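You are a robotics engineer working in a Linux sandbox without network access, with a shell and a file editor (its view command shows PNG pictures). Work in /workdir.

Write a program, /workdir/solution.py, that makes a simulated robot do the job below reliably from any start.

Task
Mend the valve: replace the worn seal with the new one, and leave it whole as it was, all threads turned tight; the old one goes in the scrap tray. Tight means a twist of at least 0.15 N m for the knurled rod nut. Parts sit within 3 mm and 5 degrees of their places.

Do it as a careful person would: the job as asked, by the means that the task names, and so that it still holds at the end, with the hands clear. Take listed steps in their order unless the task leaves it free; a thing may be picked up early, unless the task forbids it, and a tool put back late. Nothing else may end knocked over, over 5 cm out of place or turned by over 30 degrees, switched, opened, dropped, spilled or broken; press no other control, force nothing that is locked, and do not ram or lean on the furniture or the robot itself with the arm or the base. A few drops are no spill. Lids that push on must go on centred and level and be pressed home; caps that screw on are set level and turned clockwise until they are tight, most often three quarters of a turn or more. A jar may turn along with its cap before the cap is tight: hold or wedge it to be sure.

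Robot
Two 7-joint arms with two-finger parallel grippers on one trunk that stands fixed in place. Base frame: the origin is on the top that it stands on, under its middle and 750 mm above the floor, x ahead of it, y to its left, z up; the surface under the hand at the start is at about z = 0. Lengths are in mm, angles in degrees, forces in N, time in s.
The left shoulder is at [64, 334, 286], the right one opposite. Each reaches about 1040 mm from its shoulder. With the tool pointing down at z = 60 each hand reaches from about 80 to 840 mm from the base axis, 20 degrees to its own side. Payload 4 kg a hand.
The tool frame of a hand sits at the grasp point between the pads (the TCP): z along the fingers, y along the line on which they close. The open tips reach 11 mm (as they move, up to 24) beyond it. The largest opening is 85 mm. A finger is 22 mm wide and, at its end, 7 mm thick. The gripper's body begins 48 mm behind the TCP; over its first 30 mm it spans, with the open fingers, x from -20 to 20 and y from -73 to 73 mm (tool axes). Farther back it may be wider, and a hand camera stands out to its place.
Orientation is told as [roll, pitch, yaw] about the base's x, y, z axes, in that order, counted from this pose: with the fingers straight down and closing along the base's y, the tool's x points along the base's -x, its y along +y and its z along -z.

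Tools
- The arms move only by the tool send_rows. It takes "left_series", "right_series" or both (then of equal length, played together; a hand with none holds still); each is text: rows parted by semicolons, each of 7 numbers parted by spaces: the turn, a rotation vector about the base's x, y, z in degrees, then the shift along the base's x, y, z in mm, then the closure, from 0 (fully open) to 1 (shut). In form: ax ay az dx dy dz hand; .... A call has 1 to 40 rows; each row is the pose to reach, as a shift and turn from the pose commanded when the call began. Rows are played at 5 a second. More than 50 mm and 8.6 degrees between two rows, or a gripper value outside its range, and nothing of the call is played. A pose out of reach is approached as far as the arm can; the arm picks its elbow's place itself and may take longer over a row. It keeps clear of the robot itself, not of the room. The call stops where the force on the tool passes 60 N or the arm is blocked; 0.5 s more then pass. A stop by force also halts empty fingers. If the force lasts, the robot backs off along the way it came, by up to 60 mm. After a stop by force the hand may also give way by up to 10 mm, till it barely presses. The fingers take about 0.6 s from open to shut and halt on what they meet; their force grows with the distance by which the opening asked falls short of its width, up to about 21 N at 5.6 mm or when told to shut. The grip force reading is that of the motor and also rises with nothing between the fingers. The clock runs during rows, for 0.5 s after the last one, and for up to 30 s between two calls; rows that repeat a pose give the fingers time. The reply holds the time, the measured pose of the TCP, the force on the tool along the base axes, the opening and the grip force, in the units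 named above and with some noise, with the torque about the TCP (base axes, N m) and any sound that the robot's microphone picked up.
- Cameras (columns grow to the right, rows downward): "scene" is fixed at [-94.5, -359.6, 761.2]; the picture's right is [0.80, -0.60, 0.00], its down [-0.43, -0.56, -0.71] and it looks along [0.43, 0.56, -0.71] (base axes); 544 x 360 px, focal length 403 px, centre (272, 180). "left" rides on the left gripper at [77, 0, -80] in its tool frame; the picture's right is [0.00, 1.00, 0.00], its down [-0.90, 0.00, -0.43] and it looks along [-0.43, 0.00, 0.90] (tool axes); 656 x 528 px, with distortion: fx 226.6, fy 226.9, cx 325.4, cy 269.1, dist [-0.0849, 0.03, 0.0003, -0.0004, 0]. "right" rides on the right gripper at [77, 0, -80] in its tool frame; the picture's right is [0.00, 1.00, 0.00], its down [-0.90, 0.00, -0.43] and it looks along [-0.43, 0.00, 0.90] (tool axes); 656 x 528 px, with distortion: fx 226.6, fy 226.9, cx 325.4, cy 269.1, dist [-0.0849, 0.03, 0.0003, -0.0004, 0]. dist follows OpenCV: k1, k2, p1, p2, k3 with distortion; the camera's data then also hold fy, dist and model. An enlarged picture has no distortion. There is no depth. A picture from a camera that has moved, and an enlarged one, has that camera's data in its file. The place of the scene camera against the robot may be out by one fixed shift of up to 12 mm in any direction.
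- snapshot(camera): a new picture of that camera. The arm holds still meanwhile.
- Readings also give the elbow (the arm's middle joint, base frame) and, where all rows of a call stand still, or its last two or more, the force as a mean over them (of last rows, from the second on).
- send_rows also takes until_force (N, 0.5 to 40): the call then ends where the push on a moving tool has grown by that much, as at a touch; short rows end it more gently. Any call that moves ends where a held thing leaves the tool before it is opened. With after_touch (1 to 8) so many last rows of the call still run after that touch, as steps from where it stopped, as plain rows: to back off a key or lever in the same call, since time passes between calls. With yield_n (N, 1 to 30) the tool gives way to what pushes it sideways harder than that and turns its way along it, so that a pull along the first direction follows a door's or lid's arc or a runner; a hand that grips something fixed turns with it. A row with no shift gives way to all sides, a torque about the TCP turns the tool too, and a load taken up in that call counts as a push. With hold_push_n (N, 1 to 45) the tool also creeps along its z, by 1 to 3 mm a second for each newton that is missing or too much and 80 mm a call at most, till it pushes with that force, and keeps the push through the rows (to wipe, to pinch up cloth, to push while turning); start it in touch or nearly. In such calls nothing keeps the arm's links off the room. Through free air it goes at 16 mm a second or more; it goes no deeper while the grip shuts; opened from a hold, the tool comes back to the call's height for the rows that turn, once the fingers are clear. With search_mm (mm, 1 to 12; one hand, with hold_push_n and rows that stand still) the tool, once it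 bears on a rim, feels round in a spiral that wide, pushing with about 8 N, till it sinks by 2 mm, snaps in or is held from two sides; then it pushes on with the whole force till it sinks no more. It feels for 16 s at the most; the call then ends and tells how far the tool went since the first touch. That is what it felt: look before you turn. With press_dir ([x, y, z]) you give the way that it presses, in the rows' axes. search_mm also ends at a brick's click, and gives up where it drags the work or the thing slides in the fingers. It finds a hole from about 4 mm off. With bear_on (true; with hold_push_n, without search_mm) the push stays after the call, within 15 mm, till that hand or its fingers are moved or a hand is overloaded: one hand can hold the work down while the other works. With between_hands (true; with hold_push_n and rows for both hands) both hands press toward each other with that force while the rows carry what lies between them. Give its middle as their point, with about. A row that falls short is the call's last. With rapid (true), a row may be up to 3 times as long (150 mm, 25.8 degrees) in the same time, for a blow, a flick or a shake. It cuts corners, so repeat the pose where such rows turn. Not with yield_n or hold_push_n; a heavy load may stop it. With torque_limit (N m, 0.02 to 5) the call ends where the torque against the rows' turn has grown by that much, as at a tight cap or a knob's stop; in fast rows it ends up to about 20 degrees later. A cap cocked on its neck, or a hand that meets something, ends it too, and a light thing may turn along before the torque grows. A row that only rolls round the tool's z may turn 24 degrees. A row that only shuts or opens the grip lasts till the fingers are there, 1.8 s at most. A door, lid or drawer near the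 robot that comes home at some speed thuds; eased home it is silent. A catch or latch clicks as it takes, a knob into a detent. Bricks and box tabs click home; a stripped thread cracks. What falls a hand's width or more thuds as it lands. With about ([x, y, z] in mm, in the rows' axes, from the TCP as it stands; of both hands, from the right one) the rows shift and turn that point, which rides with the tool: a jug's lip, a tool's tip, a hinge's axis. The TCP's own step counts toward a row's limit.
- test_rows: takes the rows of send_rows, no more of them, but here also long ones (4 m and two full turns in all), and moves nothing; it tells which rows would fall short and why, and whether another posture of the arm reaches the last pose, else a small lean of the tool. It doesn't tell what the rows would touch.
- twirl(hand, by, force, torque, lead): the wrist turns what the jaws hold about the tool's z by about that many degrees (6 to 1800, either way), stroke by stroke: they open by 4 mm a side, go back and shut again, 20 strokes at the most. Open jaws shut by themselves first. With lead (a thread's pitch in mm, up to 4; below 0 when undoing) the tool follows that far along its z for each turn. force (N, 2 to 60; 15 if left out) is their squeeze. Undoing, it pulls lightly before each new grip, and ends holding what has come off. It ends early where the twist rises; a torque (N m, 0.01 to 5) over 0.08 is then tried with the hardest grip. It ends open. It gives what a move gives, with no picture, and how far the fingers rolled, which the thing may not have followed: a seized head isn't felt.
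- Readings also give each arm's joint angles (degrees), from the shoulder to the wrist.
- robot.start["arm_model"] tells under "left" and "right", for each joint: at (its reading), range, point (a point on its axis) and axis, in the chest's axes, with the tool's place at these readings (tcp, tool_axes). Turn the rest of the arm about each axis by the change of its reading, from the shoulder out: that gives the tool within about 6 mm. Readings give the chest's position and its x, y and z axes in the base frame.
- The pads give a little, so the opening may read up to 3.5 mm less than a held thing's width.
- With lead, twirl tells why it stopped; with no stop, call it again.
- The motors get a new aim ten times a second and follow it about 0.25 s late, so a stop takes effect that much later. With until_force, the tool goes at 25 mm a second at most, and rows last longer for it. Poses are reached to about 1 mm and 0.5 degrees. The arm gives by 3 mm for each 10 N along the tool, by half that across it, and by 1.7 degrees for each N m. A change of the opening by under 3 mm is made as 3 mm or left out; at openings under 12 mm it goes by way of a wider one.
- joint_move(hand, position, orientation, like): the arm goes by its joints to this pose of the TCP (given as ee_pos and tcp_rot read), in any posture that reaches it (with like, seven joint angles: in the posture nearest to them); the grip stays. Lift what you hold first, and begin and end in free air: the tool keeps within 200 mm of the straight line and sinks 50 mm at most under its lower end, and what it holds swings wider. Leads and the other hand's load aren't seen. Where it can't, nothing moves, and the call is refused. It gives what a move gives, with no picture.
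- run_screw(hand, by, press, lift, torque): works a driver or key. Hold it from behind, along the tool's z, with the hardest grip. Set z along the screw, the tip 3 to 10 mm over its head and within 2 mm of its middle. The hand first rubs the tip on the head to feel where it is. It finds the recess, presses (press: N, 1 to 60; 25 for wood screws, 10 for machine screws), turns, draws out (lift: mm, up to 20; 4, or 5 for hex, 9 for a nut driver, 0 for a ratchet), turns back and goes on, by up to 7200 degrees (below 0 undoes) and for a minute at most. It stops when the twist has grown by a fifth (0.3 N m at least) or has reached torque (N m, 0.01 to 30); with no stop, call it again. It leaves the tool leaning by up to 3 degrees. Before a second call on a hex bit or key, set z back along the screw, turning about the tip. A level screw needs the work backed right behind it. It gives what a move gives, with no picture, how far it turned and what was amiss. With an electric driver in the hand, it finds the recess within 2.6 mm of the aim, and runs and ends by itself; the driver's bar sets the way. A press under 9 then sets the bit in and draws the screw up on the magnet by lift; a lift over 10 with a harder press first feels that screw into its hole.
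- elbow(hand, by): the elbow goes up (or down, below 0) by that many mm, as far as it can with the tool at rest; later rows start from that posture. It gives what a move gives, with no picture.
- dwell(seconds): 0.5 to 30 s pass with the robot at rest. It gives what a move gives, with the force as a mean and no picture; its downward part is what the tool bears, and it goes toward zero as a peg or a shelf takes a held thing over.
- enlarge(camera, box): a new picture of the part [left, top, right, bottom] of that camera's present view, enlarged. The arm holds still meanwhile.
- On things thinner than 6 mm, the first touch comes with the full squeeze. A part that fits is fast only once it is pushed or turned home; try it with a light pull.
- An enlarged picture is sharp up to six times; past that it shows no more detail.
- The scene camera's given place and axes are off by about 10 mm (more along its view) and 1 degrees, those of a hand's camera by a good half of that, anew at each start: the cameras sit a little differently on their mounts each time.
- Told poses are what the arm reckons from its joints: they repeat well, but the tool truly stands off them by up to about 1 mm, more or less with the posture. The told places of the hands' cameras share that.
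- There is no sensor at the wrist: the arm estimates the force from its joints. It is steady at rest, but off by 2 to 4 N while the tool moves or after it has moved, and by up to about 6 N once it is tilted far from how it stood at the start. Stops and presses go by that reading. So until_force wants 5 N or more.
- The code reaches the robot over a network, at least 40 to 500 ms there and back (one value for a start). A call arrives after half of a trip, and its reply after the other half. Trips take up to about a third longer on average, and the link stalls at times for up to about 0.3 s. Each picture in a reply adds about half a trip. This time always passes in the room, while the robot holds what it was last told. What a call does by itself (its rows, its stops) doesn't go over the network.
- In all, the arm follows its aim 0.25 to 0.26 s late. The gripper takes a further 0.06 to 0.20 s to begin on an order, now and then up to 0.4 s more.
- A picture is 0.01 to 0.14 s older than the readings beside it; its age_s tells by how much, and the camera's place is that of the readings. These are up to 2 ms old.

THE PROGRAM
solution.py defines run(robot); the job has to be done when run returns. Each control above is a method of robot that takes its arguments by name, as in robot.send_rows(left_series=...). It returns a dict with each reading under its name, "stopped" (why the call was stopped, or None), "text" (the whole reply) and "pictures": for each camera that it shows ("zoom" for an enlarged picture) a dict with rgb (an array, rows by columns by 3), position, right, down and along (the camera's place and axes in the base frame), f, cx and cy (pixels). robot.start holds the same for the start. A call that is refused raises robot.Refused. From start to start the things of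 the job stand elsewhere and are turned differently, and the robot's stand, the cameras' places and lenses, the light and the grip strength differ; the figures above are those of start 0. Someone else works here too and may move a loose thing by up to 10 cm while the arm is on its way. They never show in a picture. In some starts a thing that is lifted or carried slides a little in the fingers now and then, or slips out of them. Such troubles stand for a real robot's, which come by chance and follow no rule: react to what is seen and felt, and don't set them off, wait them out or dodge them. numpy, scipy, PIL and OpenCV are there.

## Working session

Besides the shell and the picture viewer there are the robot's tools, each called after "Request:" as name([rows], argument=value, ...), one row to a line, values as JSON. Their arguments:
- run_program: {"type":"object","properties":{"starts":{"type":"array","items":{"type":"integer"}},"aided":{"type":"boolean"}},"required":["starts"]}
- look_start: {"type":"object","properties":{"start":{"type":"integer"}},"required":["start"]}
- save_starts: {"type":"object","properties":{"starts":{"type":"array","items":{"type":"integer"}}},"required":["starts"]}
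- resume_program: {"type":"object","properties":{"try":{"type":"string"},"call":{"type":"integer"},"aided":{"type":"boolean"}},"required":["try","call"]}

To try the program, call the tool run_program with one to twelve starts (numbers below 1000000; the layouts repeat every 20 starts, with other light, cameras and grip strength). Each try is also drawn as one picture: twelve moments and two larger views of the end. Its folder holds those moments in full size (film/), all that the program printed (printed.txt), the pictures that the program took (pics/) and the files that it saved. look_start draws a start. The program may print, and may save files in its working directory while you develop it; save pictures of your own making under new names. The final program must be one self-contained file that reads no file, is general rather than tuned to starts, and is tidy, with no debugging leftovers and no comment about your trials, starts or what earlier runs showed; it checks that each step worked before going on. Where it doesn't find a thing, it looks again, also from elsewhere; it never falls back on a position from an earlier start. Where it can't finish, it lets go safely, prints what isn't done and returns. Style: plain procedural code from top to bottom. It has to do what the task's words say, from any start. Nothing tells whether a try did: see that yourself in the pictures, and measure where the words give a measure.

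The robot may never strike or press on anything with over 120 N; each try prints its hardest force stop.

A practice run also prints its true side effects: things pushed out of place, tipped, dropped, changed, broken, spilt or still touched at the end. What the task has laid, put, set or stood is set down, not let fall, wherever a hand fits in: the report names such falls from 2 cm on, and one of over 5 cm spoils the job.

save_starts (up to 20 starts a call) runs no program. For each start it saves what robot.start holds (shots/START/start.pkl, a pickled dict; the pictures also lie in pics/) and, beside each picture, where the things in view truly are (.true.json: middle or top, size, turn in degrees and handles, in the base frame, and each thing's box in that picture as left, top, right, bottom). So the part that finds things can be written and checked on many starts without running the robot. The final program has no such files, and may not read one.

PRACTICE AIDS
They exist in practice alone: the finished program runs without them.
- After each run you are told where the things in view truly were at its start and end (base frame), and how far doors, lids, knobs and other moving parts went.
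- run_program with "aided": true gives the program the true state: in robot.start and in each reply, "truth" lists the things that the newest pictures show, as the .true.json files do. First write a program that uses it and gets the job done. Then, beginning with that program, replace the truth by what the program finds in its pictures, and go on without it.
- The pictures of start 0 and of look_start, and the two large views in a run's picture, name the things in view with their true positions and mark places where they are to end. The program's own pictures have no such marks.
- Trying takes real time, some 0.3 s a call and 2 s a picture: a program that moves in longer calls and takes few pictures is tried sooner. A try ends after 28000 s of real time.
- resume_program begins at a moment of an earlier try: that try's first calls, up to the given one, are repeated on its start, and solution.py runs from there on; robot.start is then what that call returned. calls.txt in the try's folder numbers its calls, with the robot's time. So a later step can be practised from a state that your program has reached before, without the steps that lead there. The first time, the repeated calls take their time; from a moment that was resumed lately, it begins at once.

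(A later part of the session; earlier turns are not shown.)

```bash
cd /workdir; cat src/e_room.py src/f_arm.py
```

```text
# ---------------------------------------------------------------- the room

def floor_points(spacing):
    xs, ys = np.arange(AREA[0], AREA[1] + 1, spacing), np.arange(AREA[2], AREA[3] + 1, spacing)
    return np.stack([*np.meshgrid(xs, ys, indexing="ij"), np.zeros((len(xs), len(ys)))], -1)


def covered(pose, length, width, margin=0.0):
    """The map's cells within margin of a rectangle."""
    outside = np.abs(carry_points(np.linalg.inv(upright(pose[:3, 3], heading(pose))), floor_points(CELL))[..., :2])
    return np.linalg.norm((outside - [length / 2, width / 2]).clip(0), axis=-1) <= margin


def map_room(job):
    """Heights of what stands on the table beside the job's own things: space is free where the mat shows through it."""
    floor, views = floor_points(CELL), survey_views(job)
    rooms = [cv2.distanceTransform(coloured(view, "mat").astype(np.uint8), cv2.DIST_L2, 3) for view in views]
    solid = floor[..., 0] > 20
    solid &= ~covered(np.eye(4), 0, 0, 110)
    for hand in HANDS:
        solid &= ~covered(frame([*job.shoulder[hand], 0]), 0, 0, 90)
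    for name, pose in job.where.items():
        solid &= ~covered(pose, *job.things[name].size[:2], 15 + job.things[name].size[2] / 4)
    job.room = np.zeros(solid.shape)
    for z in np.arange(12.0, 320.0, 14.0):
        for view, room in zip(views, rooms):
            depth = (floor + z * Z - view["pose"][:3, 3]) @ view["pose"][:3, 2]
            solid &= sample(room, project(view, floor + z * Z)) * depth / view["focal"][0] < 0.6 * CELL
        job.room[solid] = z + 14.0
        solid = ndimage.binary_dilation(solid, np.ones((3, 3)))
    if "valve" in job.where:
        away = np.linalg.norm(floor[..., :2] - job.where["valve"][:2, 3], axis=-1)
        job.room = np.minimum(job.room, 60 + 2 * (away - 110).clip(0))
    robot_parts = [(np.eye(4), 0, 0, 50, 100), (np.eye(4), 150, 56, 0, 135), (np.eye(4), 0, 0, 25, 700)]
    robot_parts += [(frame([*job.shoulder[hand], 0]), 0, 0, 55, 700) for hand in HANDS]
    for pose, length, width, margin, height in robot_parts:
        job.room = np.maximum(job.room, height * covered(pose, length, width, margin))


def heights(job, without=None, hollow=True):
    """The room's map with the job's things where they are now."""
    tops = job.room
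    for name, pose in job.where.items():
        if name == "valve":
            tops = np.maximum(tops, np.maximum(50 * covered(pose, 120, 76, 2), 104 * covered(pose, 74, 44, 2)))
        elif name == "tray":
            tops = np.maximum(tops, 40 * (covered(pose, 128, 102, 2) & ~(hollow & covered(pose, 116, 90))))
        elif name != without:
            tops = np.maximum(tops, (pose[2, 3] + job.things[name].size[2]) * covered(pose, *job.things[name].size[:2], 2))
    return tops


def slopes(tops, cells=6):
    """The map with a steep slope round everything, so that room to the side counts like room above."""
    away = np.linalg.norm(np.mgrid[-cells:cells + 1, -cells:cells + 1], axis=0) * CELL
    return ndimage.grey_dilation(np.where(tops > 0, tops, -100.0), structure=-4 * (away - CELL).clip(0), mode="nearest")


def hand_points(opening, held=None, wrist=False):
    """Points on the underside of a hand: finger tips, fingers, knuckles, camera, body, what it holds and its wrist."""
    boxes = [(-11, 11, opening / 2 + 7, -24), (-14, 14, opening / 2 + 22, 0), (-20, 20, 73, 25),
             (-105, -40, 25, 58), (-45, 45, 45, 80)]
    if held:
        boxes.append((-held.size[0] / 2, held.size[0] / 2, held.size[1] / 2, -held.grasp))
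    if wrist:
        boxes += [(-55, 55, 60, z) for z in range(120, 381, 20)]
    return np.array([[x, y, z] for near, far, half, z in boxes
                     for x in np.linspace(near, far, 6) for y in np.linspace(-half, half, 9)])


def clearance(ground, pose, points):
    placed = carry_points(pose, points)
    cells = (placed[:, :2] - [AREA[0], AREA[2]]) / CELL
    return (placed[:, 2] - ndimage.map_coordinates(ground, cells.T, order=1, mode="nearest")).min()


def likely_places(views, name, last=None):
    """Places where the pictures agree on a patch of the thing's colour and size with mat round it, likeliest first."""
    item, spacing = THINGS[name], 4.0
    floor = floor_points(spacing)
    shown, mat, seen = np.zeros((3, *floor.shape[:2]), np.float32)
    for view in views:
        pixels = project(view, floor + min(0.7 * item.size[2], 20.0) * Z)
        past_fingers = np.ones(view["rgb"].shape[:2], np.float32)
        past_fingers[int(1.12 * view["centre"][1]):] = 0
        shown += sample(past_fingers * coloured(view, item.colour), pixels)
        mat += sample(past_fingers * coloured(view, "mat"), pixels)
        seen += sample(past_fingers, pixels)
    radius = np.sqrt(item.size[0] * item.size[1]) / 2 / spacing
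    core, whole, beside = (ndimage.gaussian_filter(layer / (seen + 0.3), width * radius, mode="constant")
                           for layer, width in ((shown, 0.5), (shown, 1.8), (mat, 1.8)))
    score = (core - whole) * (beside + 0.1)
    peaks = (score == ndimage.maximum_filter(score, int(2 * radius) + 3)) & (score > 0.03)
    if last is not None:
        score /= 1 + (np.linalg.norm(floor[..., :2] - last[:2], axis=-1) / 150) ** 2
    return floor[peaks][np.argsort(-score[peaks])]
# ---------------------------------------------------------------- moving the hands

def ask(job, control, **arguments):
    try:
        reply = getattr(job.robot, control)(**arguments)
    except job.robot.Refused as refusal:
        raise Mishap(f"{control} was refused: {refusal}")
    job.now.update(reply)
    return reply


def measured(job, hand):
    return frame(job.now[hand + "_ee_pos"], Rotation.from_euler("xyz", job.now[hand + "_tcp_rot"], True).as_matrix())


def polar(job, hand, point):
    """Distance from the shoulder, and the hand's yaw there when its wrist is in the middle of its range."""
    x, y = point[:2] - job.shoulder[hand]
    return np.hypot(x, y), 180.0 + np.degrees(np.arctan2(y, x))


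def twist_of(job, hand, pose):
    return wrap(heading(pose) - polar(job, hand, pose[:3, 3])[1])


def hand_pose(job, hand, point, twist=0.0):
    return upright(point, polar(job, hand, np.asarray(point))[1] + twist)


def reaches(job, hand, point, margin=0.0):
    return REACH[0] + margin <= polar(job, hand, point)[0] <= REACH[1] - margin


def within_reach(job, hand, point):
    distance = polar(job, hand, point)[0]
    near = np.clip(distance, REACH[0] + 20, REACH[1] - 130) / distance
    return np.r_[job.shoulder[hand] + near * (point[:2] - job.shoulder[hand]), point[2]]


def raised(job, hand, pose, z):
    """The pose at a height, or as near below it as the wrist allows so far from the shoulder."""
    out = polar(job, hand, pose[:3, 3])[0] - 275
    return at_height(pose, min(z, 100 + np.sqrt(max(420 ** 2 - out ** 2, 50 ** 2))))


def series(job, hand, poses):
    """Poses as the rows of a call, by the name of their argument."""
    start, rows, spin = job.aim[hand], [], np.zeros(3)
    for pose in poses:
        before, spin = spin, Rotation.from_matrix(pose[:3, :3] @ start[:3, :3].T).as_rotvec(degrees=True)
        if spin @ before < -90 ** 2:
            spin *= 1 - 360 / np.linalg.norm(spin)
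        rows.append(" ".join(f"{v:.3f}" for v in (*spin, *(pose[:3, 3] - start[:3, 3]), 1 - job.opening[hand] / 85)))
    return {hand + "_series": "; ".join(rows)}


def play(job, hand, poses, **options):
    """Sends poses as rows and keeps track of the pose that the arm is aiming at. Tells whether it was stopped."""
    reply = ask(job, "send_rows", **series(job, hand, poses), **options)
    if "on the row's line" in reply["text"] and "until_force" in options:
        job.aim[hand] = at_height(poses[-1], measured(job, hand)[2, 3])
    elif reply["stopped"] or "hold_push_n" in options or "out of reach" in reply["text"]:
        job.aim[hand] = measured(job, hand)
    else:
        job.aim[hand] = poses[-1]
    if "out of reach" in reply["text"]:
        raise Mishap(f"the {hand} hand fell short of its goal")
    if reply["stopped"] and ("left the tool" in reply["stopped"] or not options):
        raise Mishap(f"the {hand} hand stopped: {reply['stopped']}")
    return bool(reply["stopped"])


def set_jaws(job, hand, opening):
    job.opening[hand] = opening
    play(job, hand, [job.aim[hand]] * 3)


def route(job, hand, start, goal):
    """Poses from start to goal, along an arc round the shoulder and with the wrist within its range."""
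    ends = []
    for pose in (start, goal):
        lean = Rotation.from_matrix(turn(Z, -heading(pose)) @ pose[:3, :3]).as_rotvec(degrees=True)
        ends.append(np.r_[polar(job, hand, pose[:3, 3]), pose[2, 3], twist_of(job, hand, pose), lean])
    change = ends[1] - ends[0]
    length = np.linalg.norm([change[0], np.radians(change[1]) * max(ends[0][0], ends[1][0]), change[2]])
    count = int(max(length / 35, (abs(change[1] + change[3]) + np.linalg.norm(change[4:])) / 8)) + 1
    poses = []
    for distance, yaw, z, twist, *lean in np.linspace(ends[0], ends[1], count + 1)[1:]:
        position = np.r_[job.shoulder[hand], z] - distance * turn(Z, yaw) @ X
        poses.append(frame(position, turn(Z, yaw + twist) @ turn(lean, 1.0)))
    return poses


def glide(job, hand, goal):
    """Moves through free air. What the arm then reads corrects the tracked aim, a little or, if far off, wholly."""
    poses = route(job, hand, job.aim[hand], goal) + [goal]
    for first in range(0, len(poses), 40):
        play(job, hand, poses[first:first + 40])
    error = measured(job, hand)[:3, 3] - goal[:3, 3]
    spin = Rotation.from_matrix(measured(job, hand)[:3, :3] @ goal[:3, :3].T).as_rotvec(degrees=True)
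    job.aim[hand] = twisted(goal, np.eye(3), np.r_[error, spin] * np.where(np.abs(np.r_[error, spin]) > 1.2, 1.0, 0.25))


def feel_to(job, hand, z, force, step):
    """Goes straight up or down to a height, or until it touches. Tells whether it touched."""
    start = job.aim[hand]
    count = min(39, int(abs(z - start[2, 3]) / step) + 1)
    levels = [*np.linspace(start[2, 3], z, count + 1)[1:], z]
    return play(job, hand, [at_height(start, level) for level in levels], until_force=force)


def free_level(job, hand, start, goal, ground):
    """The lowest height at which the hand and its load pass from above start to above goal."""
    points = hand_points(job.opening[hand], job.things.get(job.held))
    way = [at_height(start, 0)] + route(job, hand, at_height(start, 0), at_height(goal, 0))
    return min(HIGH, 15 - min(clearance(ground, pose, points) for pose in way))


def travel(job, hand, goal):
    """Rises as far as the way needs, goes across and comes down at the goal, while the other hand stands aside."""
    for other in HANDS:
        if other != hand:
            stand_aside(job, other)
    start, ground = job.aim[hand], slopes(heights(job))
    level = max(start[2, 3], goal[2, 3], free_level(job, hand, start, goal, ground))
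    if level > start[2, 3] + 3:
        glide(job, hand, raised(job, hand, start, level))
    above = raised(job, hand, goal, level)
    glide(job, hand, above)
    low = min(above[2, 3], max(goal[2, 3], free_level(job, hand, goal, goal, ground)))
    if above[2, 3] > low + 0.1:
        glide(job, hand, at_height(goal, low))
    if low > goal[2, 3] + 0.1 and feel_to(job, hand, goal[2, 3], 10, 5):
        raise Mishap(f"something is in the way of the {hand} hand")


def rise(job, hand):
    """Goes straight up as far as it can, and from far out also in towards the shoulder, till it is above everything."""
    start = job.aim[hand]
    glide(job, hand, raised(job, hand, start, HIGH))
    if job.aim[hand][2, 3] < HIGH - 10:
        glide(job, hand, hand_pose(job, hand, within_reach(job, hand, np.r_[start[:2, 3], HIGH]), twist_of(job, hand, start)))


def straighten(job, hand, point):
    """Goes up and then, by its joints, to a point high over the table, with the elbow up and the wrist in its middle."""
    rise(job, hand)
    goal = hand_pose(job, hand, np.r_[point, HIGH])
    bearing = polar(job, hand, goal[:3, 3])[1] - 180
    ask(job, "joint_move", hand=hand, position=goal[:3, 3].tolist(), orientation=[0, 0, float(heading(goal))],
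        like=[float(bearing if hand == "right" else -bearing), 10, 0, 100, 0, 70, 0])
    job.aim[hand] = goal


def stand_aside(job, hand):
    aside = job.shoulder[hand] + [310, np.copysign(170, job.shoulder[hand][1])]
    if np.linalg.norm(job.aim[hand][:3, 3] - [*aside, HIGH]) > 10:
        straighten(job, hand, aside)
```

```bash
cd /workdir; cat src/g_find.py src/i_run.py
```

```text
# ---------------------------------------------------------------- finding things

def survey_views(job):
    return [make_view(picture, pose @ job.mount[hand]) for hand, pose, picture in job.survey]


def survey(job):
    """Pictures of the whole table from high above, by both hands."""
    job.survey = []
    for hand in sorted(HANDS, key=lambda hand: hand == job.main):
        side = np.sign(job.shoulder[hand][1])
        for x, y in ((480, 330), (520, 40), (300, 60), (170, -40)):
            travel(job, hand, hand_pose(job, hand, [x, side * y, HIGH]))
            job.survey.append((hand, measured(job, hand), ask(job, "snapshot", camera=hand)["pictures"][hand]))


def close_up(job, hand, centre, radius):
    """An enlarged picture of what lies within radius of a point."""
    view = make_view(job.robot.start["pictures"][hand], measured(job, hand) @ job.mount[hand])
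    size = np.array(view["rgb"].shape[1::-1])
    half = size * np.clip(radius * pixels_per_mm(view, centre) / size[1], 1 / 12, 1 / 2)
    middle = np.clip(project(view, centre), half, size - half)
    box = np.r_[middle - half, middle + half].round().astype(int).tolist()
    return make_view(ask(job, "enlarge", camera=hand, box=box)["pictures"]["zoom"], view["pose"])


def view_of(job, hand, item, pose, spans):
    middle = item.shape[:, 0].mean(0)
    radius = np.linalg.norm(item.shape[:, 0] - middle, axis=1).max() + max(spans[:3]) + 4
    return close_up(job, hand, carry_points(pose, middle), radius)


def has_colour(view, item, pose):
    return sample(coloured(view, item.colour, True), project(view, carry_points(pose, item.face[:, 0]))[None]).mean() > 0.4


def over_mat(view, item, pose):
    """The share of a part's outline that has bare mat just inside it. The mat's tint is the same in light and shade."""
    if "bare" not in view:
        light = np.log(cv2.GaussianBlur(view["rgb"].astype(np.float32), (0, 0), 1.1) + 8.0)
        tint = light[..., 1] - light[..., 0]
        usual = np.median(np.append(tint[coloured(view, "mat") > 0], 0.5))
        view["bare"] = (np.abs(tint - usual) < 0.12 * usual).astype(np.float32)
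    rims = item.shape[item.shape[:, 2, :2].any(1) & ~item.shape[:, 3].any(1)]
    return sample(view["bare"], project(view, carry_points(pose, rims[:, 0] - rims[:, 2]))[None]).mean()


def look(job, hand, name, pose, spans, axes=np.eye(3), grain=1.2, hidden=False):
    """The thing's pose if a close-up shows it within spans of the given pose, else None. In the valve or in the
    fingers it is partly hidden, and cannot be mistaken for something else."""
    item = job.things[name]
    view = view_of(job, hand, item, pose, spans)
    pose, quality = fit_shape(view, item.shape, pose, spans, axes, grain)
    return pose if (quality > 0.45 if hidden else quality > 0.7 and has_colour(view, item, pose)) else None


def hand_for(job, point):
    """The main hand if it reaches the point, else the other."""
    return max(HANDS, key=lambda hand: (reaches(job, hand, point), hand == job.main))


def recognise(view, ways, place, span, depth):
    """Which of the ways to lie fits a picture best within span of a place: its score, the way and its pose."""
    fits = []
    for item in ways:
        sector = 45 if item.lies == "on its side" else 0 if item.round else 180
        for yaw in range(0, 360, sector) if item.lies == "on its side" else (0,):
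            pose, score = fit_shape(view, item.shape, upright([*place[:2], 0], yaw), [span, span, depth, 0, 0, sector / 2],
                                    grain=max(1.0, span / 15))
            if len(ways) > 1:
                score -= over_mat(view, item, pose)
            fits.append((score * has_colour(view, item, pose), item, pose))
    return max(fits, key=lambda fit: fit[0])


def examine(job, name, place):
    """Looks from high above whether the thing is at about that place, and notes where and how it lies. A part that
    may have fallen is looked at from nearer as well."""
    hand, ways = hand_for(job, place), [THINGS[name]] + FALLEN.get(name, []) * (name in job.lost)
    wide = 15 + ways[0].size[0] / 4
    for z, span, needed in [(HIGH, wide, 0.6), (LOOK, 10, 0.7)] if len(ways) > 1 else [(HIGH, wide, 0.7)]:
        goal = hand_pose(job, hand, within_reach(job, hand, np.r_[place[:2], z]))
        travel(job, hand, at_height(goal, max(z, free_level(job, hand, goal, goal, slopes(heights(job))))))
        view = view_of(job, hand, ways[0], frame([*place[:2], 0]), [span])
        score, item, pose = recognise(view, ways, place, span, 0 if hand in job.calibrated else 8)
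        if score < needed:
            return False
        place = pose[:3, 3]
    job.things[name], job.where[name] = item, at_height(pose, 0)
    return True


def views_round(job, place):
    """Pictures of a place from high above, from three sides."""
    hand, views = hand_for(job, place), []
    for twist in (-90, 0, 90):
        travel(job, hand, hand_pose(job, hand, within_reach(job, hand, np.r_[place[:2], HIGH]), twist))
        picture = ask(job, "snapshot", camera=hand)["pictures"][hand]
        views.append(make_view(picture, measured(job, hand) @ job.mount[hand]))
    return views


def find(job, name, last=None):
    """Finds a thing on the table: near its last place or by the survey at hand, and then by new surveys."""
    for attempt in range(3):
        if attempt:
            survey(job)
        views = survey_views(job) if attempt or last is None else views_round(job, last)
        places = [place for place in likely_places(views, name, last)
                  if np.linalg.norm(place) > 70 and any(reaches(job, hand, place, -30) for hand in HANDS)
                  and all(np.linalg.norm(place[:2] - job.shoulder[hand]) > 60 for hand in HANDS)
                  and all(np.linalg.norm(place[:2] - pose[:2, 3]) > 15 for other, pose in job.where.items() if other != "tray")]
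        for place in places[:4 + 3 * attempt]:
            if examine(job, name, place):
                if attempt or last is None:
                    map_room(job)
                return
    raise Mishap(f"the {name} is not to be found")


def calibrate(job, hand):
    """Looks at the valve from all round. Only one mount of the camera and one valve pose agree with all the views."""
    valve, nuts = job.where["valve"], [[26, 0, 104], [-26, 0, 104]]
    sights = []
    for offset, twist in (((0, 60, 260), 0), ((0, -60, 260), 0), ((50, 0, 260), -90), ((0, 0, 146), -TWIST),
                          ((0, 0, 146), -40), ((0, 0, 146), 40), ((0, 0, 146), TWIST), ((0, 0, 260), 90)):
        point = carry_points(hand_pose(job, hand, valve[:3, 3], twist), offset)
        travel(job, hand, hand_pose(job, hand, within_reach(job, hand, point), twist))
        view = close_up(job, hand, carry_points(valve, 100 * Z), 55)
        pose, quality = fit_shape(view, VALVE, valve, [20, 20, 14, 0, 0, 2], grain=1.8)
        if quality > 0.7:
            sights.append((view, project(view, carry_points(pose, nuts))))

    def misfit(guess):
        points, change = carry_points(upright([*guess[6:8], 0], guess[8]), nuts), frame(guess[:3], turn(guess[3:6], 1.0))
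        errors = [(project(dict(view, pose=view["pose"] @ change), points) - pixels) / pixels_per_mm(view, points[0])
                  for view, pixels in sights]
        return np.r_[np.ravel(errors) / 0.2, guess[:3] / 5, guess[3:6] / 0.6]

    if len(sights) >= 6:
        result = least_squares(misfit, np.r_[np.zeros(6), valve[:2, 3], heading(valve)], loss="soft_l1")
        if np.median(np.abs(result.fun)) < 1.5:
            job.mount[hand] = job.mount[hand] @ frame(result.x[:3], turn(result.x[3:6], 1.0))
            job.where["valve"] = upright([*result.x[6:8], 0], result.x[8])
            job.calibrated.add(hand)
            return
    raise Mishap(f"the {hand} camera's views of the valve don't agree")
# ---------------------------------------------------------------- the job

APART = ("first nut", "second nut", "cover", "piston", "barrel", "worn seal")
TOGETHER = ("new seal", "barrel", "piston", "cover", "first nut", "second nut")


def begin(robot):
    job = SimpleNamespace(robot=robot, now=dict(robot.start), main="left", held=None, holder=None, grip=None,
                          things=dict(THINGS), where={}, lost={}, inside=set(APART), tries=0, survey=[], aim={}, opening={}, mount={}, shoulder={}, calibrated=set())
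    for hand in HANDS:
        picture = robot.start["pictures"][hand]
        axes = Rotation.from_matrix(np.array([picture["right"], picture["down"], picture["along"]]).T).as_matrix()
        job.aim[hand], job.opening[hand] = measured(job, hand), 85
        job.mount[hand] = np.linalg.inv(job.aim[hand]) @ frame(picture["position"], axes)
        job.shoulder[hand] = np.add(robot.start["arm_model"][hand]["point"][0], robot.start["chest position"])[:2]
    job.room = np.zeros(floor_points(CELL).shape[:2])
    return job


def get_ready(job, _):
    """Finds the valve, the tray and the new seal, chooses the hand that does the work and calibrates the cameras."""
    job.where.clear()
    for hand in HANDS:
        rise(job, hand)
    for hand in HANDS:
        stand_aside(job, hand)
    survey(job)
    for name in ("valve", "tray", "new seal"):
        find(job, name)
    valve, tray, seal = (job.where[name][:3, 3] for name in ("valve", "tray", "new seal"))
    job.main = max(HANDS, key=lambda hand: (reaches(job, hand, valve, 30), reaches(job, hand, tray, 15),
                                            reaches(job, hand, seal, 15), polar(job, hand, valve)[0]))
    for hand in sorted(HANDS, key=lambda hand: hand == job.main):
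        calibrate(job, hand)
    for name in ("tray", "new seal"):
        place = job.where.pop(name)[:3, 3]
        if not examine(job, name, place):
            find(job, name, place)
    map_room(job)


def take_off(job, name):
    if name in job.inside:
        (unscrew if name.endswith("nut") else draw_off)(job, name)
        park(job, job.main, [job.main])


def scrap(job, name):
    """Sets the worn seal down in the tray, with whichever hand reaches it."""
    tray = job.where["tray"]
    hand = hand_for(job, tray[:3, 3])
    if name in job.inside:
        draw_off(job, name)
        if hand != job.main:
            park(job, job.main, HANDS)
    if not job.held:
        fetch(job, hand, name)
    travel(job, hand, at_height(hand_at(job, hand, name, tray, 0, (90, 270)), LOOK))
    seen = look(job, hand, "tray", tray, [15, 15, 0, 0, 0, 9], grain=2)
    if seen is None:
        lose(job, "tray", tray[:3, 3], "is not where it was")
    job.where["tray"] = seen
    set_down(job, hand, hand_at(job, hand, name, at_height(seen, TRAY_FLOOR), 0, (90, 270)))
    place = job.where.pop(name)
    if look(job, hand, "tray", seen, [15, 15, 0, 0, 0, 9], grain=2) is None:
        job.lost[name] = place[:3, 3]
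        lose(job, "tray", seen[:3, 3], "is not where it was")
    if look(job, hand, name, place, [15, 15, 0, 0, 0, 0], hidden=True) is None:
        lose(job, name, place[:3, 3], "does not show in the tray")


def put_on(job, name):
    if name in job.inside:
        travel(job, job.main, at_height(over_seat(job, name), LOOK))
        if height_in_valve(job, name, 3, 6) > 1.5:
            take_off(job, name)
    if name.endswith("nut"):
        if name not in job.inside:
            start_nut(job, name)
        tighten(job, name)
    elif name not in job.inside:
        insert(job, name)
    height = height_in_valve(job, name, 0, 6)
    if abs(height) > 1.5:
        raise Mishap(f"the {name} sits {height:.1f} mm off its seat")


def free_hands(job):
    """Sets down what is still held, and takes both hands up and aside."""
    hand = job.holder
    if job.held and not holds(job, hand, job.held):
        job.lost[job.held], job.held = measured(job, hand)[:3, 3], None
    if job.held:
        if feel_to(job, hand, max(job.aim[hand][2, 3], ROD_TOP + 19 + job.things[job.held].grasp), 25, 4):
            job.lost[job.held], job.held = measured(job, hand)[:3, 3], None
        else:
            park(job, hand, [hand])
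    for hand in HANDS:
        if job.aim[hand][2, 3] < LOOK - 10:
            set_jaws(job, hand, min(85, job.now[hand + "_gripper_width"] + 8))
        rise(job, hand)
    for hand in HANDS:
        stand_aside(job, hand)


def recover(job):
    """Frees the hands after a mishap and finds again whatever is not where it should be."""
    free_hands(job)
    for name, last in list(job.lost.items()):
        if job.things[name].seat and np.linalg.norm(last[:2] - seat_of(job, name)[:2, 3]) < 15:
            seat = seat_of(job, name)
            travel(job, job.main, at_height(over_seat(job, name), LOOK))
            if look(job, job.main, name, at_height(seat, seat[2, 3] + 3), [0, 0, 6, 0, 0, 0], hidden=True) is not None:
                job.inside.add(name)
        if name not in job.inside:
            find(job, name, last)
        del job.lost[name]


def attempt(job, step, name):
    """Does a step, and again after each mishap. Tells whether it is done."""
    for job.tries in range(7):
        try:
            if job.tries:
                recover(job)
            step(job, name)
            return True
        except Mishap as mishap:
            print(f"Mishap: {mishap}.")
    return False


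def run(robot):
    job = begin(robot)
    steps = [(get_ready, "things")] + [(take_off, name) for name in APART[:-1]] + [(scrap, APART[-1])]
    steps += [(put_on, name) for name in TOGETHER]
    while steps and attempt(job, *steps[0]):
        steps.pop(0)
    try:
        free_hands(job)
    except Mishap as mishap:
        print(f"The hands are not clear: {mishap}.")
    if steps:
        print("Not done: " + "; ".join(f"{step.__name__.replace('_', ' ')} the {name}" for step, name in steps) + ".")
    else:
        print("The valve is mended, its nuts are tight and the worn seal is in the scrap tray.")
```

```bash
cd /workdir; cat src/h_handle.py
```

```text
# ---------------------------------------------------------------- handling parts

LEAN = frame([0, 0, 0], turn(Y, 68))    # of a hand that turns a fallen part over


def seat_of(job, name):
    return job.where["valve"] @ frame(job.things[name].seat)


def lose(job, name, place, why):
    """Notes that a thing has to be looked for, and breaks off the step."""
    job.where.pop(name, None)
    job.inside.discard(name)
    job.lost[name] = place
    raise Mishap(f"the {name} {why}")


def hand_at(job, hand, name, pose, opening, turns):
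    """The hand's pose at a thing, turned against it by one of turns: where it has room and its wrist is at ease.
    After a mishap it comes from another side if it can."""
    ground, points = slopes(heights(job, without=name)), hand_points(opening)
    poses = [upright(pose[:3, 3] + job.things[name].grasp * Z, heading(pose) + angle) for angle in turns]
    poses = [pose for pose in poses if abs(twist_of(job, hand, pose)) <= TWIST + 10]
    if job.things[name].lies == "on its side":
        return poses[0]
    liked = (0, 50, -50)[job.tries % 3] if len(poses) > 2 else 0
    return max(poses, key=lambda pose: min(clearance(ground, pose, points), 25) - abs(twist_of(job, hand, pose) - liked) / 30)


def holds(job, hand, name):
    return abs(job.now[hand + "_gripper_width"] - job.things[name].pinch) < 3.5


def in_fingers(job, hand, name, grip):
    """How a part sits in the fingers, measured from how it should."""
    pose = measured(job, hand)
    spans = [0, 2, 8, 0, 0, 0] if job.things[name].round else [6, 2, 8, 0, 6, 2]
    seen = look(job, hand, name, pose @ grip, spans, pose[:3, :3], hidden=True)
    if seen is None:
        raise Mishap(f"the {name} does not sit right in the fingers")
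    return np.linalg.inv(pose) @ seen


def take_hold(job, hand, name, pose):
    job.held, job.holder, job.grip = name, hand, np.linalg.inv(measured(job, hand)) @ pose
    job.where.pop(name, None)
    job.inside.discard(name)
    job.grip = in_fingers(job, hand, name, job.grip)


def pick(job, hand, name):
    """Measures a part on the table from above, then goes down and grips it."""
    item, pose = job.things[name], job.where[name]
    set_jaws(job, hand, min(85, item.pinch + 16))
    grasp = hand_at(job, hand, name, pose, job.opening[hand], range(0, 360, 15 if item.round else 180))
    travel(job, hand, at_height(grasp, LOOK))
    seen = look(job, hand, name, pose, [6, 6, 0, 0, 0, 0 if item.round else 6])
    if seen is None:
        lose(job, name, pose[:3, 3], "is not where it was")
    job.where[name] = seen
    grasp = upright(seen[:3, 3] + item.grasp * Z, heading(grasp) + heading(seen) - heading(pose))
    travel(job, hand, at_height(grasp, 70))
    if feel_to(job, hand, grasp[2, 3], 8, 5):
        lose(job, name, seen[:3, 3], "has something in the way of the fingers")
    set_jaws(job, hand, 0)
    if not holds(job, hand, name):
        lose(job, name, seen[:3, 3], "is not between the fingers")
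    take_hold(job, hand, name, seen)


def let_go(job, hand):
    """Opens the fingers round the part and draws them up."""
    name, job.held = job.held, None
    set_jaws(job, hand, job.things[name].pinch + 10)
    glide(job, hand, at_height(job.aim[hand], LOOK))


def set_down(job, hand, goal):
    """Carries the held part to a pose of the hand, and lowers it until it stands."""
    name, floor = job.held, goal[2, 3] - job.things[job.held].grasp
    travel(job, hand, at_height(goal, goal[2, 3] + 48))
    touched = feel_to(job, hand, goal[2, 3] + 14, 8, 5) or feel_to(job, hand, goal[2, 3] - 6, 6, 1.5)
    if not touched or measured(job, hand)[2, 3] > goal[2, 3] + 11:
        job.room = np.maximum(job.room, 40 * covered(goal, 0, 0, 40))
        raise Mishap(f"the {name} found no level footing")
    pose = measured(job, hand) @ job.grip
    job.where[name] = upright([*pose[:2, 3], floor], heading(pose))
    let_go(job, hand)


def free_places(job, tops, radius):
    """Places on the mat with that much room round them, the nearest to the valve first."""
    places = floor_points(CELL)[ndimage.distance_transform_edt(tops == 0) * CELL > radius]
    return places[np.argsort(np.linalg.norm(places - job.where["valve"][:3, 3], axis=1))]


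def park(job, hand, hands, twists=(0, -30, 30, -60, 60, -85, 85)):
    """Sets the held part down on a free patch of the mat, near the valve and in reach of those hands."""
    item, tops, start = job.things[job.held], heights(job, hollow=False), job.aim[hand]
    ground, points = slopes(tops), hand_points(item.pinch + 16)
    places = [place for place in free_places(job, tops, item.size[:2].max() / 2 + 35)
              if all(reaches(job, each, place, 20) for each in hands)]
    low = max(free_level(job, hand, start, start, ground) + 5, 170)
    for margin, ceiling in ((25, low), (10, HIGH)):
        for place, twist in itertools.product(places[:400], twists):
            goal = hand_pose(job, hand, place + item.grasp * Z, twist)
            if clearance(ground, goal, points) > margin and free_level(job, hand, start, goal, ground) <= ceiling:
                return set_down(job, hand, goal)
    raise Mishap(f"there is no free place for the {job.held}")


def bring(job, hand, name):
    """Picks a part up from the table; the other hand passes it over first if it lies out of reach."""
    if not reaches(job, hand, job.where[name][:3, 3]):
        helper = hand_for(job, job.where[name][:3, 3])
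        pick(job, helper, name)
        park(job, helper, HANDS)
    pick(job, hand, name)


def tipping_places(job, hand, name):
    """Poses over free patches of the mat from which the hand has room to lean far back and come down."""
    item, tops = job.things[name], heights(job, without=name, hollow=False)
    ground, points = slopes(tops, 2), hand_points(item.pinch + 16, item, wrist=True)
    for place in free_places(job, tops, item.size.max() / 2 + 45)[::3]:
        for twist in (-60, 60, -30, 30, -90, 90, 0) * int(reaches(job, hand, place, 40)):
            above = hand_pose(job, hand, place + 200 * Z, twist)
            goal = at_height(above @ LEAN, 20)
            wrist = carry_points(goal, WRIST * Z)
            forearm = np.linspace(wrist - 60 * Z, [*job.shoulder[hand], 750], 12)[:6]
            if reaches(job, hand, wrist, 10) and min(clearance(ground, goal, points), clearance(ground, np.eye(4), forearm)) > 15:
                yield above


def tip_over(job, hand):
    """Leans the hand far back, camera up, and sets the held part down so that it settles a quarter turn further on."""
    name, item = job.held, job.things[job.held]
    lowest = np.vstack([carry_points(job.grip, item.shape[:, 0]), [[11, 0, -24], [40, 0, 80]]])
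    level = 3 - carry_points(LEAN, lowest)[:, 2].min()
    for above in itertools.islice(tipping_places(job, hand, name), 0, 60, 5):
        travel(job, hand, above)
        way = route(job, hand, above, above @ LEAN) + route(job, hand, above @ LEAN, at_height(above @ LEAN, level))
        if "every row is in reach" in ask(job, "test_rows", **series(job, hand, way))["text"]:
            break
    else:
        raise Mishap(f"there is no room to turn the {name} over")
    glide(job, hand, above @ LEAN)
    glide(job, hand, at_height(above @ LEAN, level + 30))
    feel_to(job, hand, level, 8, 3)
    job.held, job.lost[name] = None, carry_points(measured(job, hand) @ job.grip, item.size[2] / 2 * Z)
    set_jaws(job, hand, min(85, item.pinch + 16))
    glide(job, hand, above @ LEAN)
    glide(job, hand, above)


def stand_up(job, name):
    """Puts a part that has fallen over back on its underside."""
    for _ in range(6):
        if job.things[name].lies == "upright":
            return
        hand = max(HANDS, key=lambda hand: (next(tipping_places(job, hand, name), None) is not None,
                                            hand == hand_for(job, job.where[name][:3, 3])))
        bring(job, hand, name)
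        if job.things[name].lies == "on its side" and abs(heading(job.grip)) > 90:
            park(job, hand, [hand], (-110, 110, -80, 80))
            continue
        tip_over(job, hand)
        yaw = heading(job.aim[hand])
        find(job, name, job.lost[name])
        del job.lost[name]
        # On its side a block looks the same from both ends, but its top can only point the way that the camera did.
        if not THINGS[name].round and job.things[name].lies == "on its side" and abs(wrap(heading(job.where[name]) - yaw)) > 90:
            job.where[name] = job.where[name] @ upright(6 * X, 180)
    raise Mishap(f"the {name} does not stay upright")


def fetch(job, hand, name):
    stand_up(job, name)
    bring(job, hand, name)


# ---------------------------------------------------------------- working on the valve

def over_seat(job, name):
    """The main hand's pose at a part in the valve: its fingers stay clear of the rods."""
    return hand_at(job, job.main, name, seat_of(job, name), 0, (0, 180))


def height_in_valve(job, name, about, span):
    """How far above its seat a part sits."""
    seat = seat_of(job, name)
    seen = look(job, job.main, name, at_height(seat, seat[2, 3] + about), [0, 0, span, 0, 0, 0], grain=0.8, hidden=True)
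    if seen is None and job.held:
        raise Mishap(f"the {name} is not in line with its place")
    if seen is None:
        lose(job, name, seat[:3, 3], "does not show in its place")
    return seen[2, 3] - seat[2, 3]


def reach_in(job, name, pose):
    """Comes down round a part in the valve with open fingers. Gives the part's height over its seat."""
    hand, item = job.main, job.things[name]
    travel(job, hand, at_height(pose, LOOK))
    height = height_in_valve(job, name, 3, 6)
    if feel_to(job, hand, item.seat[2] + max(height, 0) + item.grasp, 8, 5):
        lose(job, name, pose[:3, 3], "has something in the way of the fingers")
    return height


def grip_in_valve(job, name, opening=0.0):
    set_jaws(job, job.main, opening)
    if not holds(job, job.main, name):
        lose(job, name, seat_of(job, name)[:3, 3], "is not between the fingers")


def draw_off(job, name):
    """Grips a part in the valve and draws it up off the rods."""
    hand, item, seat = job.main, job.things[name], seat_of(job, name)
    set_jaws(job, hand, item.pinch + 16)
    height = reach_in(job, name, over_seat(job, name))
    grip_in_valve(job, name)
    take_hold(job, hand, name, at_height(seat, seat[2, 3] + height))
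    if feel_to(job, hand, ROD_TOP + 19 + item.grasp, 40, 4):
        raise Mishap(f"the {name} sticks")


def lower_into(job, name, goal, rest):
    """Threads the held part onto the rods, the needle or the bore, down to rest above its seat."""
    hand, item = job.main, job.things[name]
    goal = frame(goal[:3, 3] - goal[:3, :3] @ (job.grip[:3, 3] * [1, 1, 0]), goal[:3, :3])
    travel(job, hand, at_height(goal, ROD_TOP + 19 + item.grasp))
    grip = in_fingers(job, hand, name, job.grip)
    if np.linalg.norm((grip - job.grip)[:3, 3]) > 0.9 or np.linalg.norm((grip - job.grip)[:3, 2]) > np.radians(1.5):
        raise Mishap(f"the {name} has slid in the fingers")
    level = item.seat[2] + rest + item.grasp
    glide(job, hand, at_height(goal, item.grasp + 8 + (ROD_TOP if name != "new seal" else NEEDLE_TOP)))
    for searching in (False, True):
        if searching:
            play(job, hand, [job.aim[hand]] * 5, hold_push_n=10, search_mm=4)
        else:
            feel_to(job, hand, level - 4, 12, 1.5)
        higher = measured(job, hand)[2, 3] - level
        if higher < 1.3 or higher < 12 and height_in_valve(job, name, rest + higher / 2, higher / 2 + 1) < rest + 1.3:
            return
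    raise Mishap(f"the {name} does not go on")


def insert(job, name):
    fetch(job, job.main, name)
    goal = over_seat(job, name)
    if not job.things[name].round:
        goal = upright(goal[:3, 3], heading(goal) - wrap(2 * heading(job.grip)) / 2)
    lower_into(job, name, goal, 0)
    job.inside.add(name)
    let_go(job, job.main)


def stroke(job, name, way, rise=0.0, **options):
    """Turns the main hand through its whole range about a nut's rod, anticlockwise (way 1) or clockwise (-1)."""
    start, centre = job.aim[job.main], seat_of(job, name)[:3, 3]
    poses = [upright(centre + rise * share * Z, 2 * TWIST * way * share) @ frame(-centre) @ start
             for share in [*np.linspace(0, 1, 21), 1]]
    play(job, job.main, poses, **options)


def unscrew(job, name):
    """Turns a nut off, stroke by stroke, until a light pull lifts it."""
    hand, seat = job.main, seat_of(job, name)
    set_jaws(job, hand, NUT_OPENING)
    height = reach_in(job, name, hand_pose(job, hand, seat[:3, 3], -TWIST))
    for _ in range(int(THREAD / LEAD) + 6):
        grip_in_valve(job, name)
        stroke(job, name, 1, LEAD)
        height = height_in_valve(job, name, height + LEAD, 2)
        if height > THREAD - 0.8:
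            start, pull = job.aim[hand], job.now[hand + "_wrist_force"][2]
            play(job, hand, [at_height(start, start[2, 3] + 3.5)] * 3)
            if job.now[hand + "_wrist_force"][2] > pull - 4.5:
                return take_hold(job, hand, name, at_height(seat, seat[2, 3] + height + 3.5))
            play(job, hand, [start])
        set_jaws(job, hand, NUT_OPENING)
        stroke(job, name, -1)
    raise Mishap(f"the {name} does not come off")


def start_nut(job, name):
    """Sets a nut on its rod and turns it in under a light push."""
    fetch(job, job.main, name)
    lower_into(job, name, hand_pose(job, job.main, seat_of(job, name)[:3, 3], TWIST), THREAD)
    stroke(job, name, -1, -LEAD, hold_push_n=6)
    job.held = None
    job.inside.add(name)
    set_jaws(job, job.main, NUT_OPENING)
    glide(job, job.main, at_height(job.aim[job.main], LOOK))


def tighten(job, name):
    """Turns a nut down until it is on the cover and has stood still while the pads slipped round it."""
    hand, item, seat = job.main, job.things[name], seat_of(job, name)
    set_jaws(job, hand, NUT_OPENING)
    levels = [reach_in(job, name, hand_pose(job, hand, seat[:3, 3], TWIST))]
    for _ in range(int(THREAD / LEAD) + 8):
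        grip_in_valve(job, name, NUT_SQUEEZE)
        if job.now[hand + "_grip_force"] < 24:
            grip_in_valve(job, name)
        stroke(job, name, -1, -np.clip(levels[-1], 0, LEAD))
        levels.append(height_in_valve(job, name, levels[-1], 2))
        set_jaws(job, hand, NUT_OPENING)
        if len(levels) > 3 and levels[-3] - levels[-1] < 0.6 * LEAD:
            if levels[-1] < 1.2:
                return glide(job, hand, at_height(job.aim[hand], LOOK))
            if levels[-4] - levels[-1] < 0.6 * LEAD:
                break
        stroke(job, name, 1, seat[2, 3] + max(levels[-1], 0) + item.grasp - job.aim[hand][2, 3])
    raise Mishap(f"the {name} does not go down its thread")
```

```bash
cd /workdir; cat dev/hook.py dev/x_drop.py dev/v0.py dev/ed.py dev/lg.sh dev/hist.py; ls runs; nproc; free -g
```

```text
# ======== development logging
import pickle as _pk, traceback as _tb, time as _time
_L = dict(n=0, log=None, truth={}, job=None)
def _f(v, n=1): return ' '.join('%.*f' % (n, x) for x in np.ravel(v))
def _log(*a):
    if _L['log'] is None: _L['log'] = open('log.txt', 'w')
    _L['log'].write(' '.join(str(x) for x in a) + '\n'); _L['log'].flush()
def _pose(P): return 'None' if P is None else '%s y%.1f t%.1f' % (_f(P[:3, 3], 2), heading(P), np.degrees(np.arccos(np.clip(P[2, 2], -1, 1))))
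_ask = ask
def ask(job, control, **kw):
    _L['job'] = job
    r = _ask(job, control, **kw); _L['n'] += 1; N = job.now
    if control == 'test_rows': _log(_L['n'], 'test', r['text'][:300].replace('\n', ' ')); return r
    if control in ('snapshot', 'enlarge'):
        pic = r['pictures']['zoom' if control == 'enlarge' else kw['camera']]
        T = [(t['name'], t['centre'], t['yaw'], t['tilt']) for t in r.get('truth', []) if 'centre' in t]
        _L['T'] = T
        d = dict(pic); d['rgb'] = cv2.imencode('.jpg', pic['rgb'][..., ::-1], [1, 93])[1]
        _pk.dump({'pic': d, 'hand': kw['camera'], 'mount': job.mount[kw['camera']], 'truth': T, 'pose': measured(job, kw['camera']), 'where': dict(job.where), 'held': job.held, 'grip': job.grip}, open('p%04d.pkl' % _L['n'], 'wb'))
        _log(_L['n'], control, kw['camera'])
    else:
        h = kw.get('hand') or ('right' if 'right_series' in kw else 'left')
        extra = [l for l in r['text'].split('\n') if not l.startswith(('left_', 'right_', 'chest', 'time_s', 'left joints', 'right joints'))]
        _log(_L['n'], control[:4], h[0], *['%s=%s' % (k[:6], v) for k, v in kw.items() if 'series' not in k and control != 'joint_move'], 't%.0f' % N['time_s'], '|', _f(N[h + '_ee_pos']), '|', _f(N[h + '_tcp_rot']), 'F', _f(N[h + '_wrist_force']), 'Tz', N[h + '_torque'][2], 'w', N[h + '_gripper_width'], N[h + '_grip_force'], 'q', _f(N[h + '_joint angles'][0:7:2], 0), *[e[:170] for e in extra])
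    return r
_fit = fit_shape
def fit_shape(view, shape, pose, *a, **k):
    P, q = _fit(view, shape, pose, *a, **k); _log('     fit', _pose(pose), '->', _pose(P), 'q%.2f' % q); return P, q
_look = look
def look(job, hand, name, *a, **k):
    P = _look(job, hand, name, *a, **k)
    key = name.split()[-1] if 'seal' not in name else name
    _log('     look', name, 'OK' if P is not None else 'NONE', [t[1:] for t in _L['T'] if key in t[0]] or ''); return P
def _trace(fn, loud):
    def g(job, *a, **k):
        txt = ' '.join([fn.__name__] + [x for x in a if isinstance(x, str)])
        _log('>>', txt)
        if loud: print('%d t%.0f %s;' % (_L['n'], job.now['time_s'], txt), end=' ')
        r = fn(job, *a, **k)
        if fn.__name__ == 'calibrate': _log('   mount', _f(job.mount[a[0]][:3, 3], 2), 'valve', _pose(job.where['valve']))
        if fn.__name__ == 'examine': _log('     seen', r, job.things[a[0]].lies, [t[1:] for t in _L['T'] if (a[0].split()[-1] if 'seal' not in a[0] else a[0]) in t[0]])
        if fn.__name__ == 'take_hold': _log('   grip', _pose(job.grip))
        return r
    g.__name__ = fn.__name__
    return g
for _n in ('find', 'calibrate', 'survey', 'pick', 'park', 'take_hold', 'lower_into', 'unscrew', 'take_off', 'scrap', 'put_on', 'tighten', 'start_nut', 'insert', 'draw_off', 'recover', 'free_hands', 'examine', 'tip_over', 'stand_up'):
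    if _n in globals(): globals()[_n] = _trace(globals()[_n], False)
_init = Mishap.__init__
def _minit(self, *a):
    _init(self, *a); _log('!! MISHAP', *a); print('[call %d]' % _L['n'], end=' ')
Mishap.__init__ = _minit
_run = run
def run(robot):
    try: _run(robot)
    except Exception as e:
        _log(_tb.format_exc()); print('EXC', repr(e)[:200])
    print('END calls', _L['n'], 't', _L['job'].now['time_s'], 'main', _L['job'].main)


# ======== experiment: drops at random moments of a carry
import random as _rnd
_D = dict(rows=None, n=0, p=0.75, armed=False, limit=16)
_play = play
def play(job, hand, poses, **options):
    moving = np.linalg.norm(poses[-1][:3, 3] - job.aim[hand][:3, 3]) > 2
    if job.held and hand == job.holder and _D['rows'] is not None and moving and 'hold_push_n' not in options:
        step = 1 if 'until_force' not in options else 0.35
        if _D['rows'] < len(poses) * step:
            k = int(_D['rows'] / step); _D['rows'] = None; _D['n'] += 1; name = job.held
            poses = list(poses[:k + 4]); key = hand + '_series'
            rows = series(job, hand, poses)[key].split('; ')
            rows = rows[:k] + [' '.join(r.split()[:6] + ['%.3f' % max(0, 1 - (job.things[name].pinch + 14) / 85)]) for r in rows[k:]]
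            rel = (np.linalg.inv(job.where['valve']) @ poses[min(k, len(poses) - 1)])[:3, 3]
            ask(job, 'send_rows', **{key: '; '.join(rows + rows[-1:])}, **options); job.aim[hand] = measured(job, hand)
            _log('## DROP', _D['n'], name, 'at', _f(rel, 0), 'base', _f(job.aim[hand][:3, 3], 0))
            if job.aim[hand][2, 3] > 140: set_jaws(job, hand, 0)
            else: job.opening[hand] = job.things[name].pinch + 14
            raise Mishap('forced drop')
        _D['rows'] -= len(poses) * step
    return _play(job, hand, poses, **options)
_take = take_hold
def take_hold(job, hand, name, pose):
    _take(job, hand, name, pose); _D['rows'] = None
    if _D['armed'] and _rnd.random() < _D['p']: _D['rows'] = _rnd.uniform(2, 30); _D['armed'] = False
_recover = recover
def recover(job):
    names = list(job.lost) + ([job.held] if job.held else [])
    _recover(job)
    for n in names: _log('## FOUND', n, 'inside' if n in job.inside else (job.things[n].lies, _f((np.linalg.inv(job.where['valve']) @ job.where[n])[:2, 3], 0)) if n in job.where else '?')
def _nut(job, name):
    fetch(job, job.main, name) if name not in job.inside else take_off(job, name)
    if job.held:
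        travel(job, job.main, at_height(hand_pose(job, job.main, seat_of(job, name)[:3, 3], TWIST), 146)); park(job, job.main, [job.main])
_find = find
class _Stop(Exception): pass
def find(job, name, last=None):
    try: _find(job, name, last)
    except Mishap as m:
        if 'not to be found' in str(m):
            _log('## UNFOUND', name)
            for tw in (-90, 0, 90):
                travel(job, job.main, hand_pose(job, job.main, job.where['valve'][:3, 3] + 220 * Z, tw)); close_up(job, job.main, job.where['valve'][:3, 3] + 40 * Z, 110)
            _log('## TRUTH', _L['T']); raise _Stop(name)
        raise
def run(robot):
    job = begin(robot); _rnd.seed(int(robot.start['left_ee_pos'][0] * 10) + int(_time.time()))
    global print
    say = print; print = lambda *a, **k: None
    try:
        steps = [(get_ready, 'things'), (take_off, 'first nut'), (take_off, 'second nut')]
        cycle = [(_nut, 'first nut'), (take_off, 'cover'), (take_off, 'piston'), (_nut, 'second nut'), (take_off, 'barrel'), (take_off, 'worn seal'), (put_on, 'new seal'), (_nut, 'first nut'), (put_on, 'barrel'), (put_on, 'piston'), (put_on, 'cover')]
        steps += cycle + [(s, {'worn seal': 'new seal', 'new seal': 'worn seal'}.get(n, n)) for s, n in cycle]
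        for step, name in steps:
            _D['armed'] = True
            if not attempt(job, step, name): say('FAILED', step.__name__, name); break
            if _D['n'] >= _D['limit'] or job.now['time_s'] > 2300: break
    except _Stop as e: say('STOP', e)
    except Exception as e:
        _log(_tb.format_exc()); say('EXC', repr(e)[:200])
    say('drops', _D['n'])
import glob,pickle,sys,time
for f in sorted(glob.glob('/workdir/src/*.py')): exec(compile(open(f).read(),f,'exec'))
def load(f): return pickle.load(open(f,'rb'))
def ortho(view,pose,half,res=0.1):
    g=np.arange(-half[0],half[0],res); h=np.arange(-half[1],half[1],res)
    P=np.stack([*np.meshgrid(g,h),np.zeros((len(h),len(g)))],-1)
    return sample(view['rgb'],project(view,carry_points(pose,P)))
def overlay(view,shape,pose,col=(255,0,255),img=None):
    im=view['rgb'].copy() if img is None else img
    p,n=seen_edges(view,shape,pose)
    for u in project(view,p): cv2.circle(im,(int(u[0]*16),int(u[1]*16)),14,col,-1,cv2.LINE_AA,4)
    return im
def mosaic(ims,cols,f='/tmp/m.png',sc=1):
    h=max(i.shape[0] for i in ims); w=max(i.shape[1] for i in ims)
    W=np.zeros((h*((len(ims)+cols-1)//cols),w*cols,3),np.uint8)
    for k,i in enumerate(ims): W[h*(k//cols):h*(k//cols)+i.shape[0],w*(k%cols):w*(k%cols)+i.shape[1]]=i
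    cv2.imwrite(f,cv2.resize(W,None,fx=sc,fy=sc,interpolation=cv2.INTER_AREA)[...,::-1])
def radial(view,pose,rs):
    out=[]
    for r in rs:
        sh=ring(2*r,[0,0,0],1); p,n=seen_edges(view,sh,pose)
        out.append(edge_response(edge_field(view),project(view,p)[None],n).mean())
    return np.array(out)
def mapimg(t,sc=4):
    im=cv2.applyColorMap((np.sqrt(t.clip(0,320)/320)*255).astype(np.uint8),cv2.COLORMAP_TURBO)[::-1,::-1,::-1]
    return cv2.resize(im,None,fx=sc,fy=sc,interpolation=cv2.INTER_NEAREST)
def pk(run,n):
    d=load(glob.glob(f'/workdir/runs/{run}/p{n:04d}.pkl')[0]); d['pic']['rgb']=np.ascontiguousarray(cv2.imdecode(d['pic']['rgb'],1)[...,::-1])
    d['view']=make_view(d['pic'],d['pose']@d['mount']); return d
def rebuild(run,n):
    """job as it stood at picture n"""
    ns=[int(l.split()[0]) for l in open(f'/workdir/runs/{run}/calls.txt') if 'snapshot' in l][:8]
    have=sorted(int(f[-8:-4]) for f in glob.glob(f'/workdir/runs/{run}/p*.pkl'))
    n=max(k for k in have if k<=n); d=pk(run,n)
    cal=90
    job=SimpleNamespace(things=dict(THINGS),where=dict(pk(run,max(k for k in have if k<=cal+6))['where']),mount={},survey=[],shoulder={'left':np.array([64,334.]),'right':np.array([64,-334.])},held=None,tries=0,opening={'left':0,'right':0},aim={})
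    for k in [k for k in have if k<cal+6]:
        e=load(f'/workdir/runs/{run}/p{k:04d}.pkl'); job.mount[e['hand']]=e['mount']
    for k in ns:
        e=pk(run,k); job.survey.append((e['hand'],e['pose'],e['pic']))
    map_room(job); job.where=dict(d['where']); job.aim[d['hand']]=d['pose']; job.hand=d['hand']; job.held=d['held']; job.grip=d['grip']
    return job
def sub(p,a,b,n=1):
    p='/workdir/'+p; s=open(p).read(); assert a in s,(p,a); open(p,'w').write(s.replace(a,b) if n==0 else s.replace(a,b,n))
def cut(p,a,b,new):
    p='/workdir/'+p; s=open(p).read(); i=s.index(a); j=s.index(b,i) if b else len(s); open(p,'w').write(s[:i]+new+s[j:])
#!/bin/bash
# lg.sh run from to : compact log between call numbers
awk -v a=$2 -v b=$3 '{ if ($1 ~ /^[0-9]+$/) n=$1; if (n>=a && n<=b && $2!="enlarge" && $2!="snapshot") print }' /workdir/runs/$1/log.txt | sed -E 's/ q [-0-9]+ [-0-9]+ [-0-9]+ ([-0-9]+)/ j7 \1/; s/ Tz [-0-9.]+//; s/stopped in row ([0-9]+) \([a-z]+ hand\)/STOP\1/; s/send //; s/ t0.0//g; s/^ +/  /' | cut -c1-${4:-150}
exec(open('/workdir/dev/v0.py').read())
run=sys.argv[1]; prev={}; ph=None; out=[]
for f in sorted(glob.glob(f'/workdir/runs/{run}/p*.pkl')):
    d=load(f); n=int(f[-8:-4]); w={k:v for k,v in d['where'].items()}
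    if d['held']!=ph: out.append(f"{n}:{'H '+d['held'] if d['held'] else 'free'}"); ph=d['held']
    for k in w:
        if k not in prev or np.linalg.norm(prev[k][:2,3]-w[k][:2,3])>8: out.append(f"{n}:{k.replace(' ','')[:7]}@{w[k][0,3]:.0f},{w[k][1,3]:.0f}")
    prev=w
print(' '.join(out))
002_start2
003_start0
004_start0
005_start0
006_start0
007_start0
008_start0
009_start1
009_start2
009_start3
009_start4
010_start0
010_start1
010_start4
011_start0
011_start1
011_start2
012_start0
012_start3
012_start5
013_start0
013_start3
013_start5
014_start0
014_start2
014_start4
015_start1
015_start10
015_start6
016_start1
016_start10
016_start6
2
               total        used        free      shared  buff/cache   available
Mem:               3           0           3           0           0           3
Swap:              0           0           0
```

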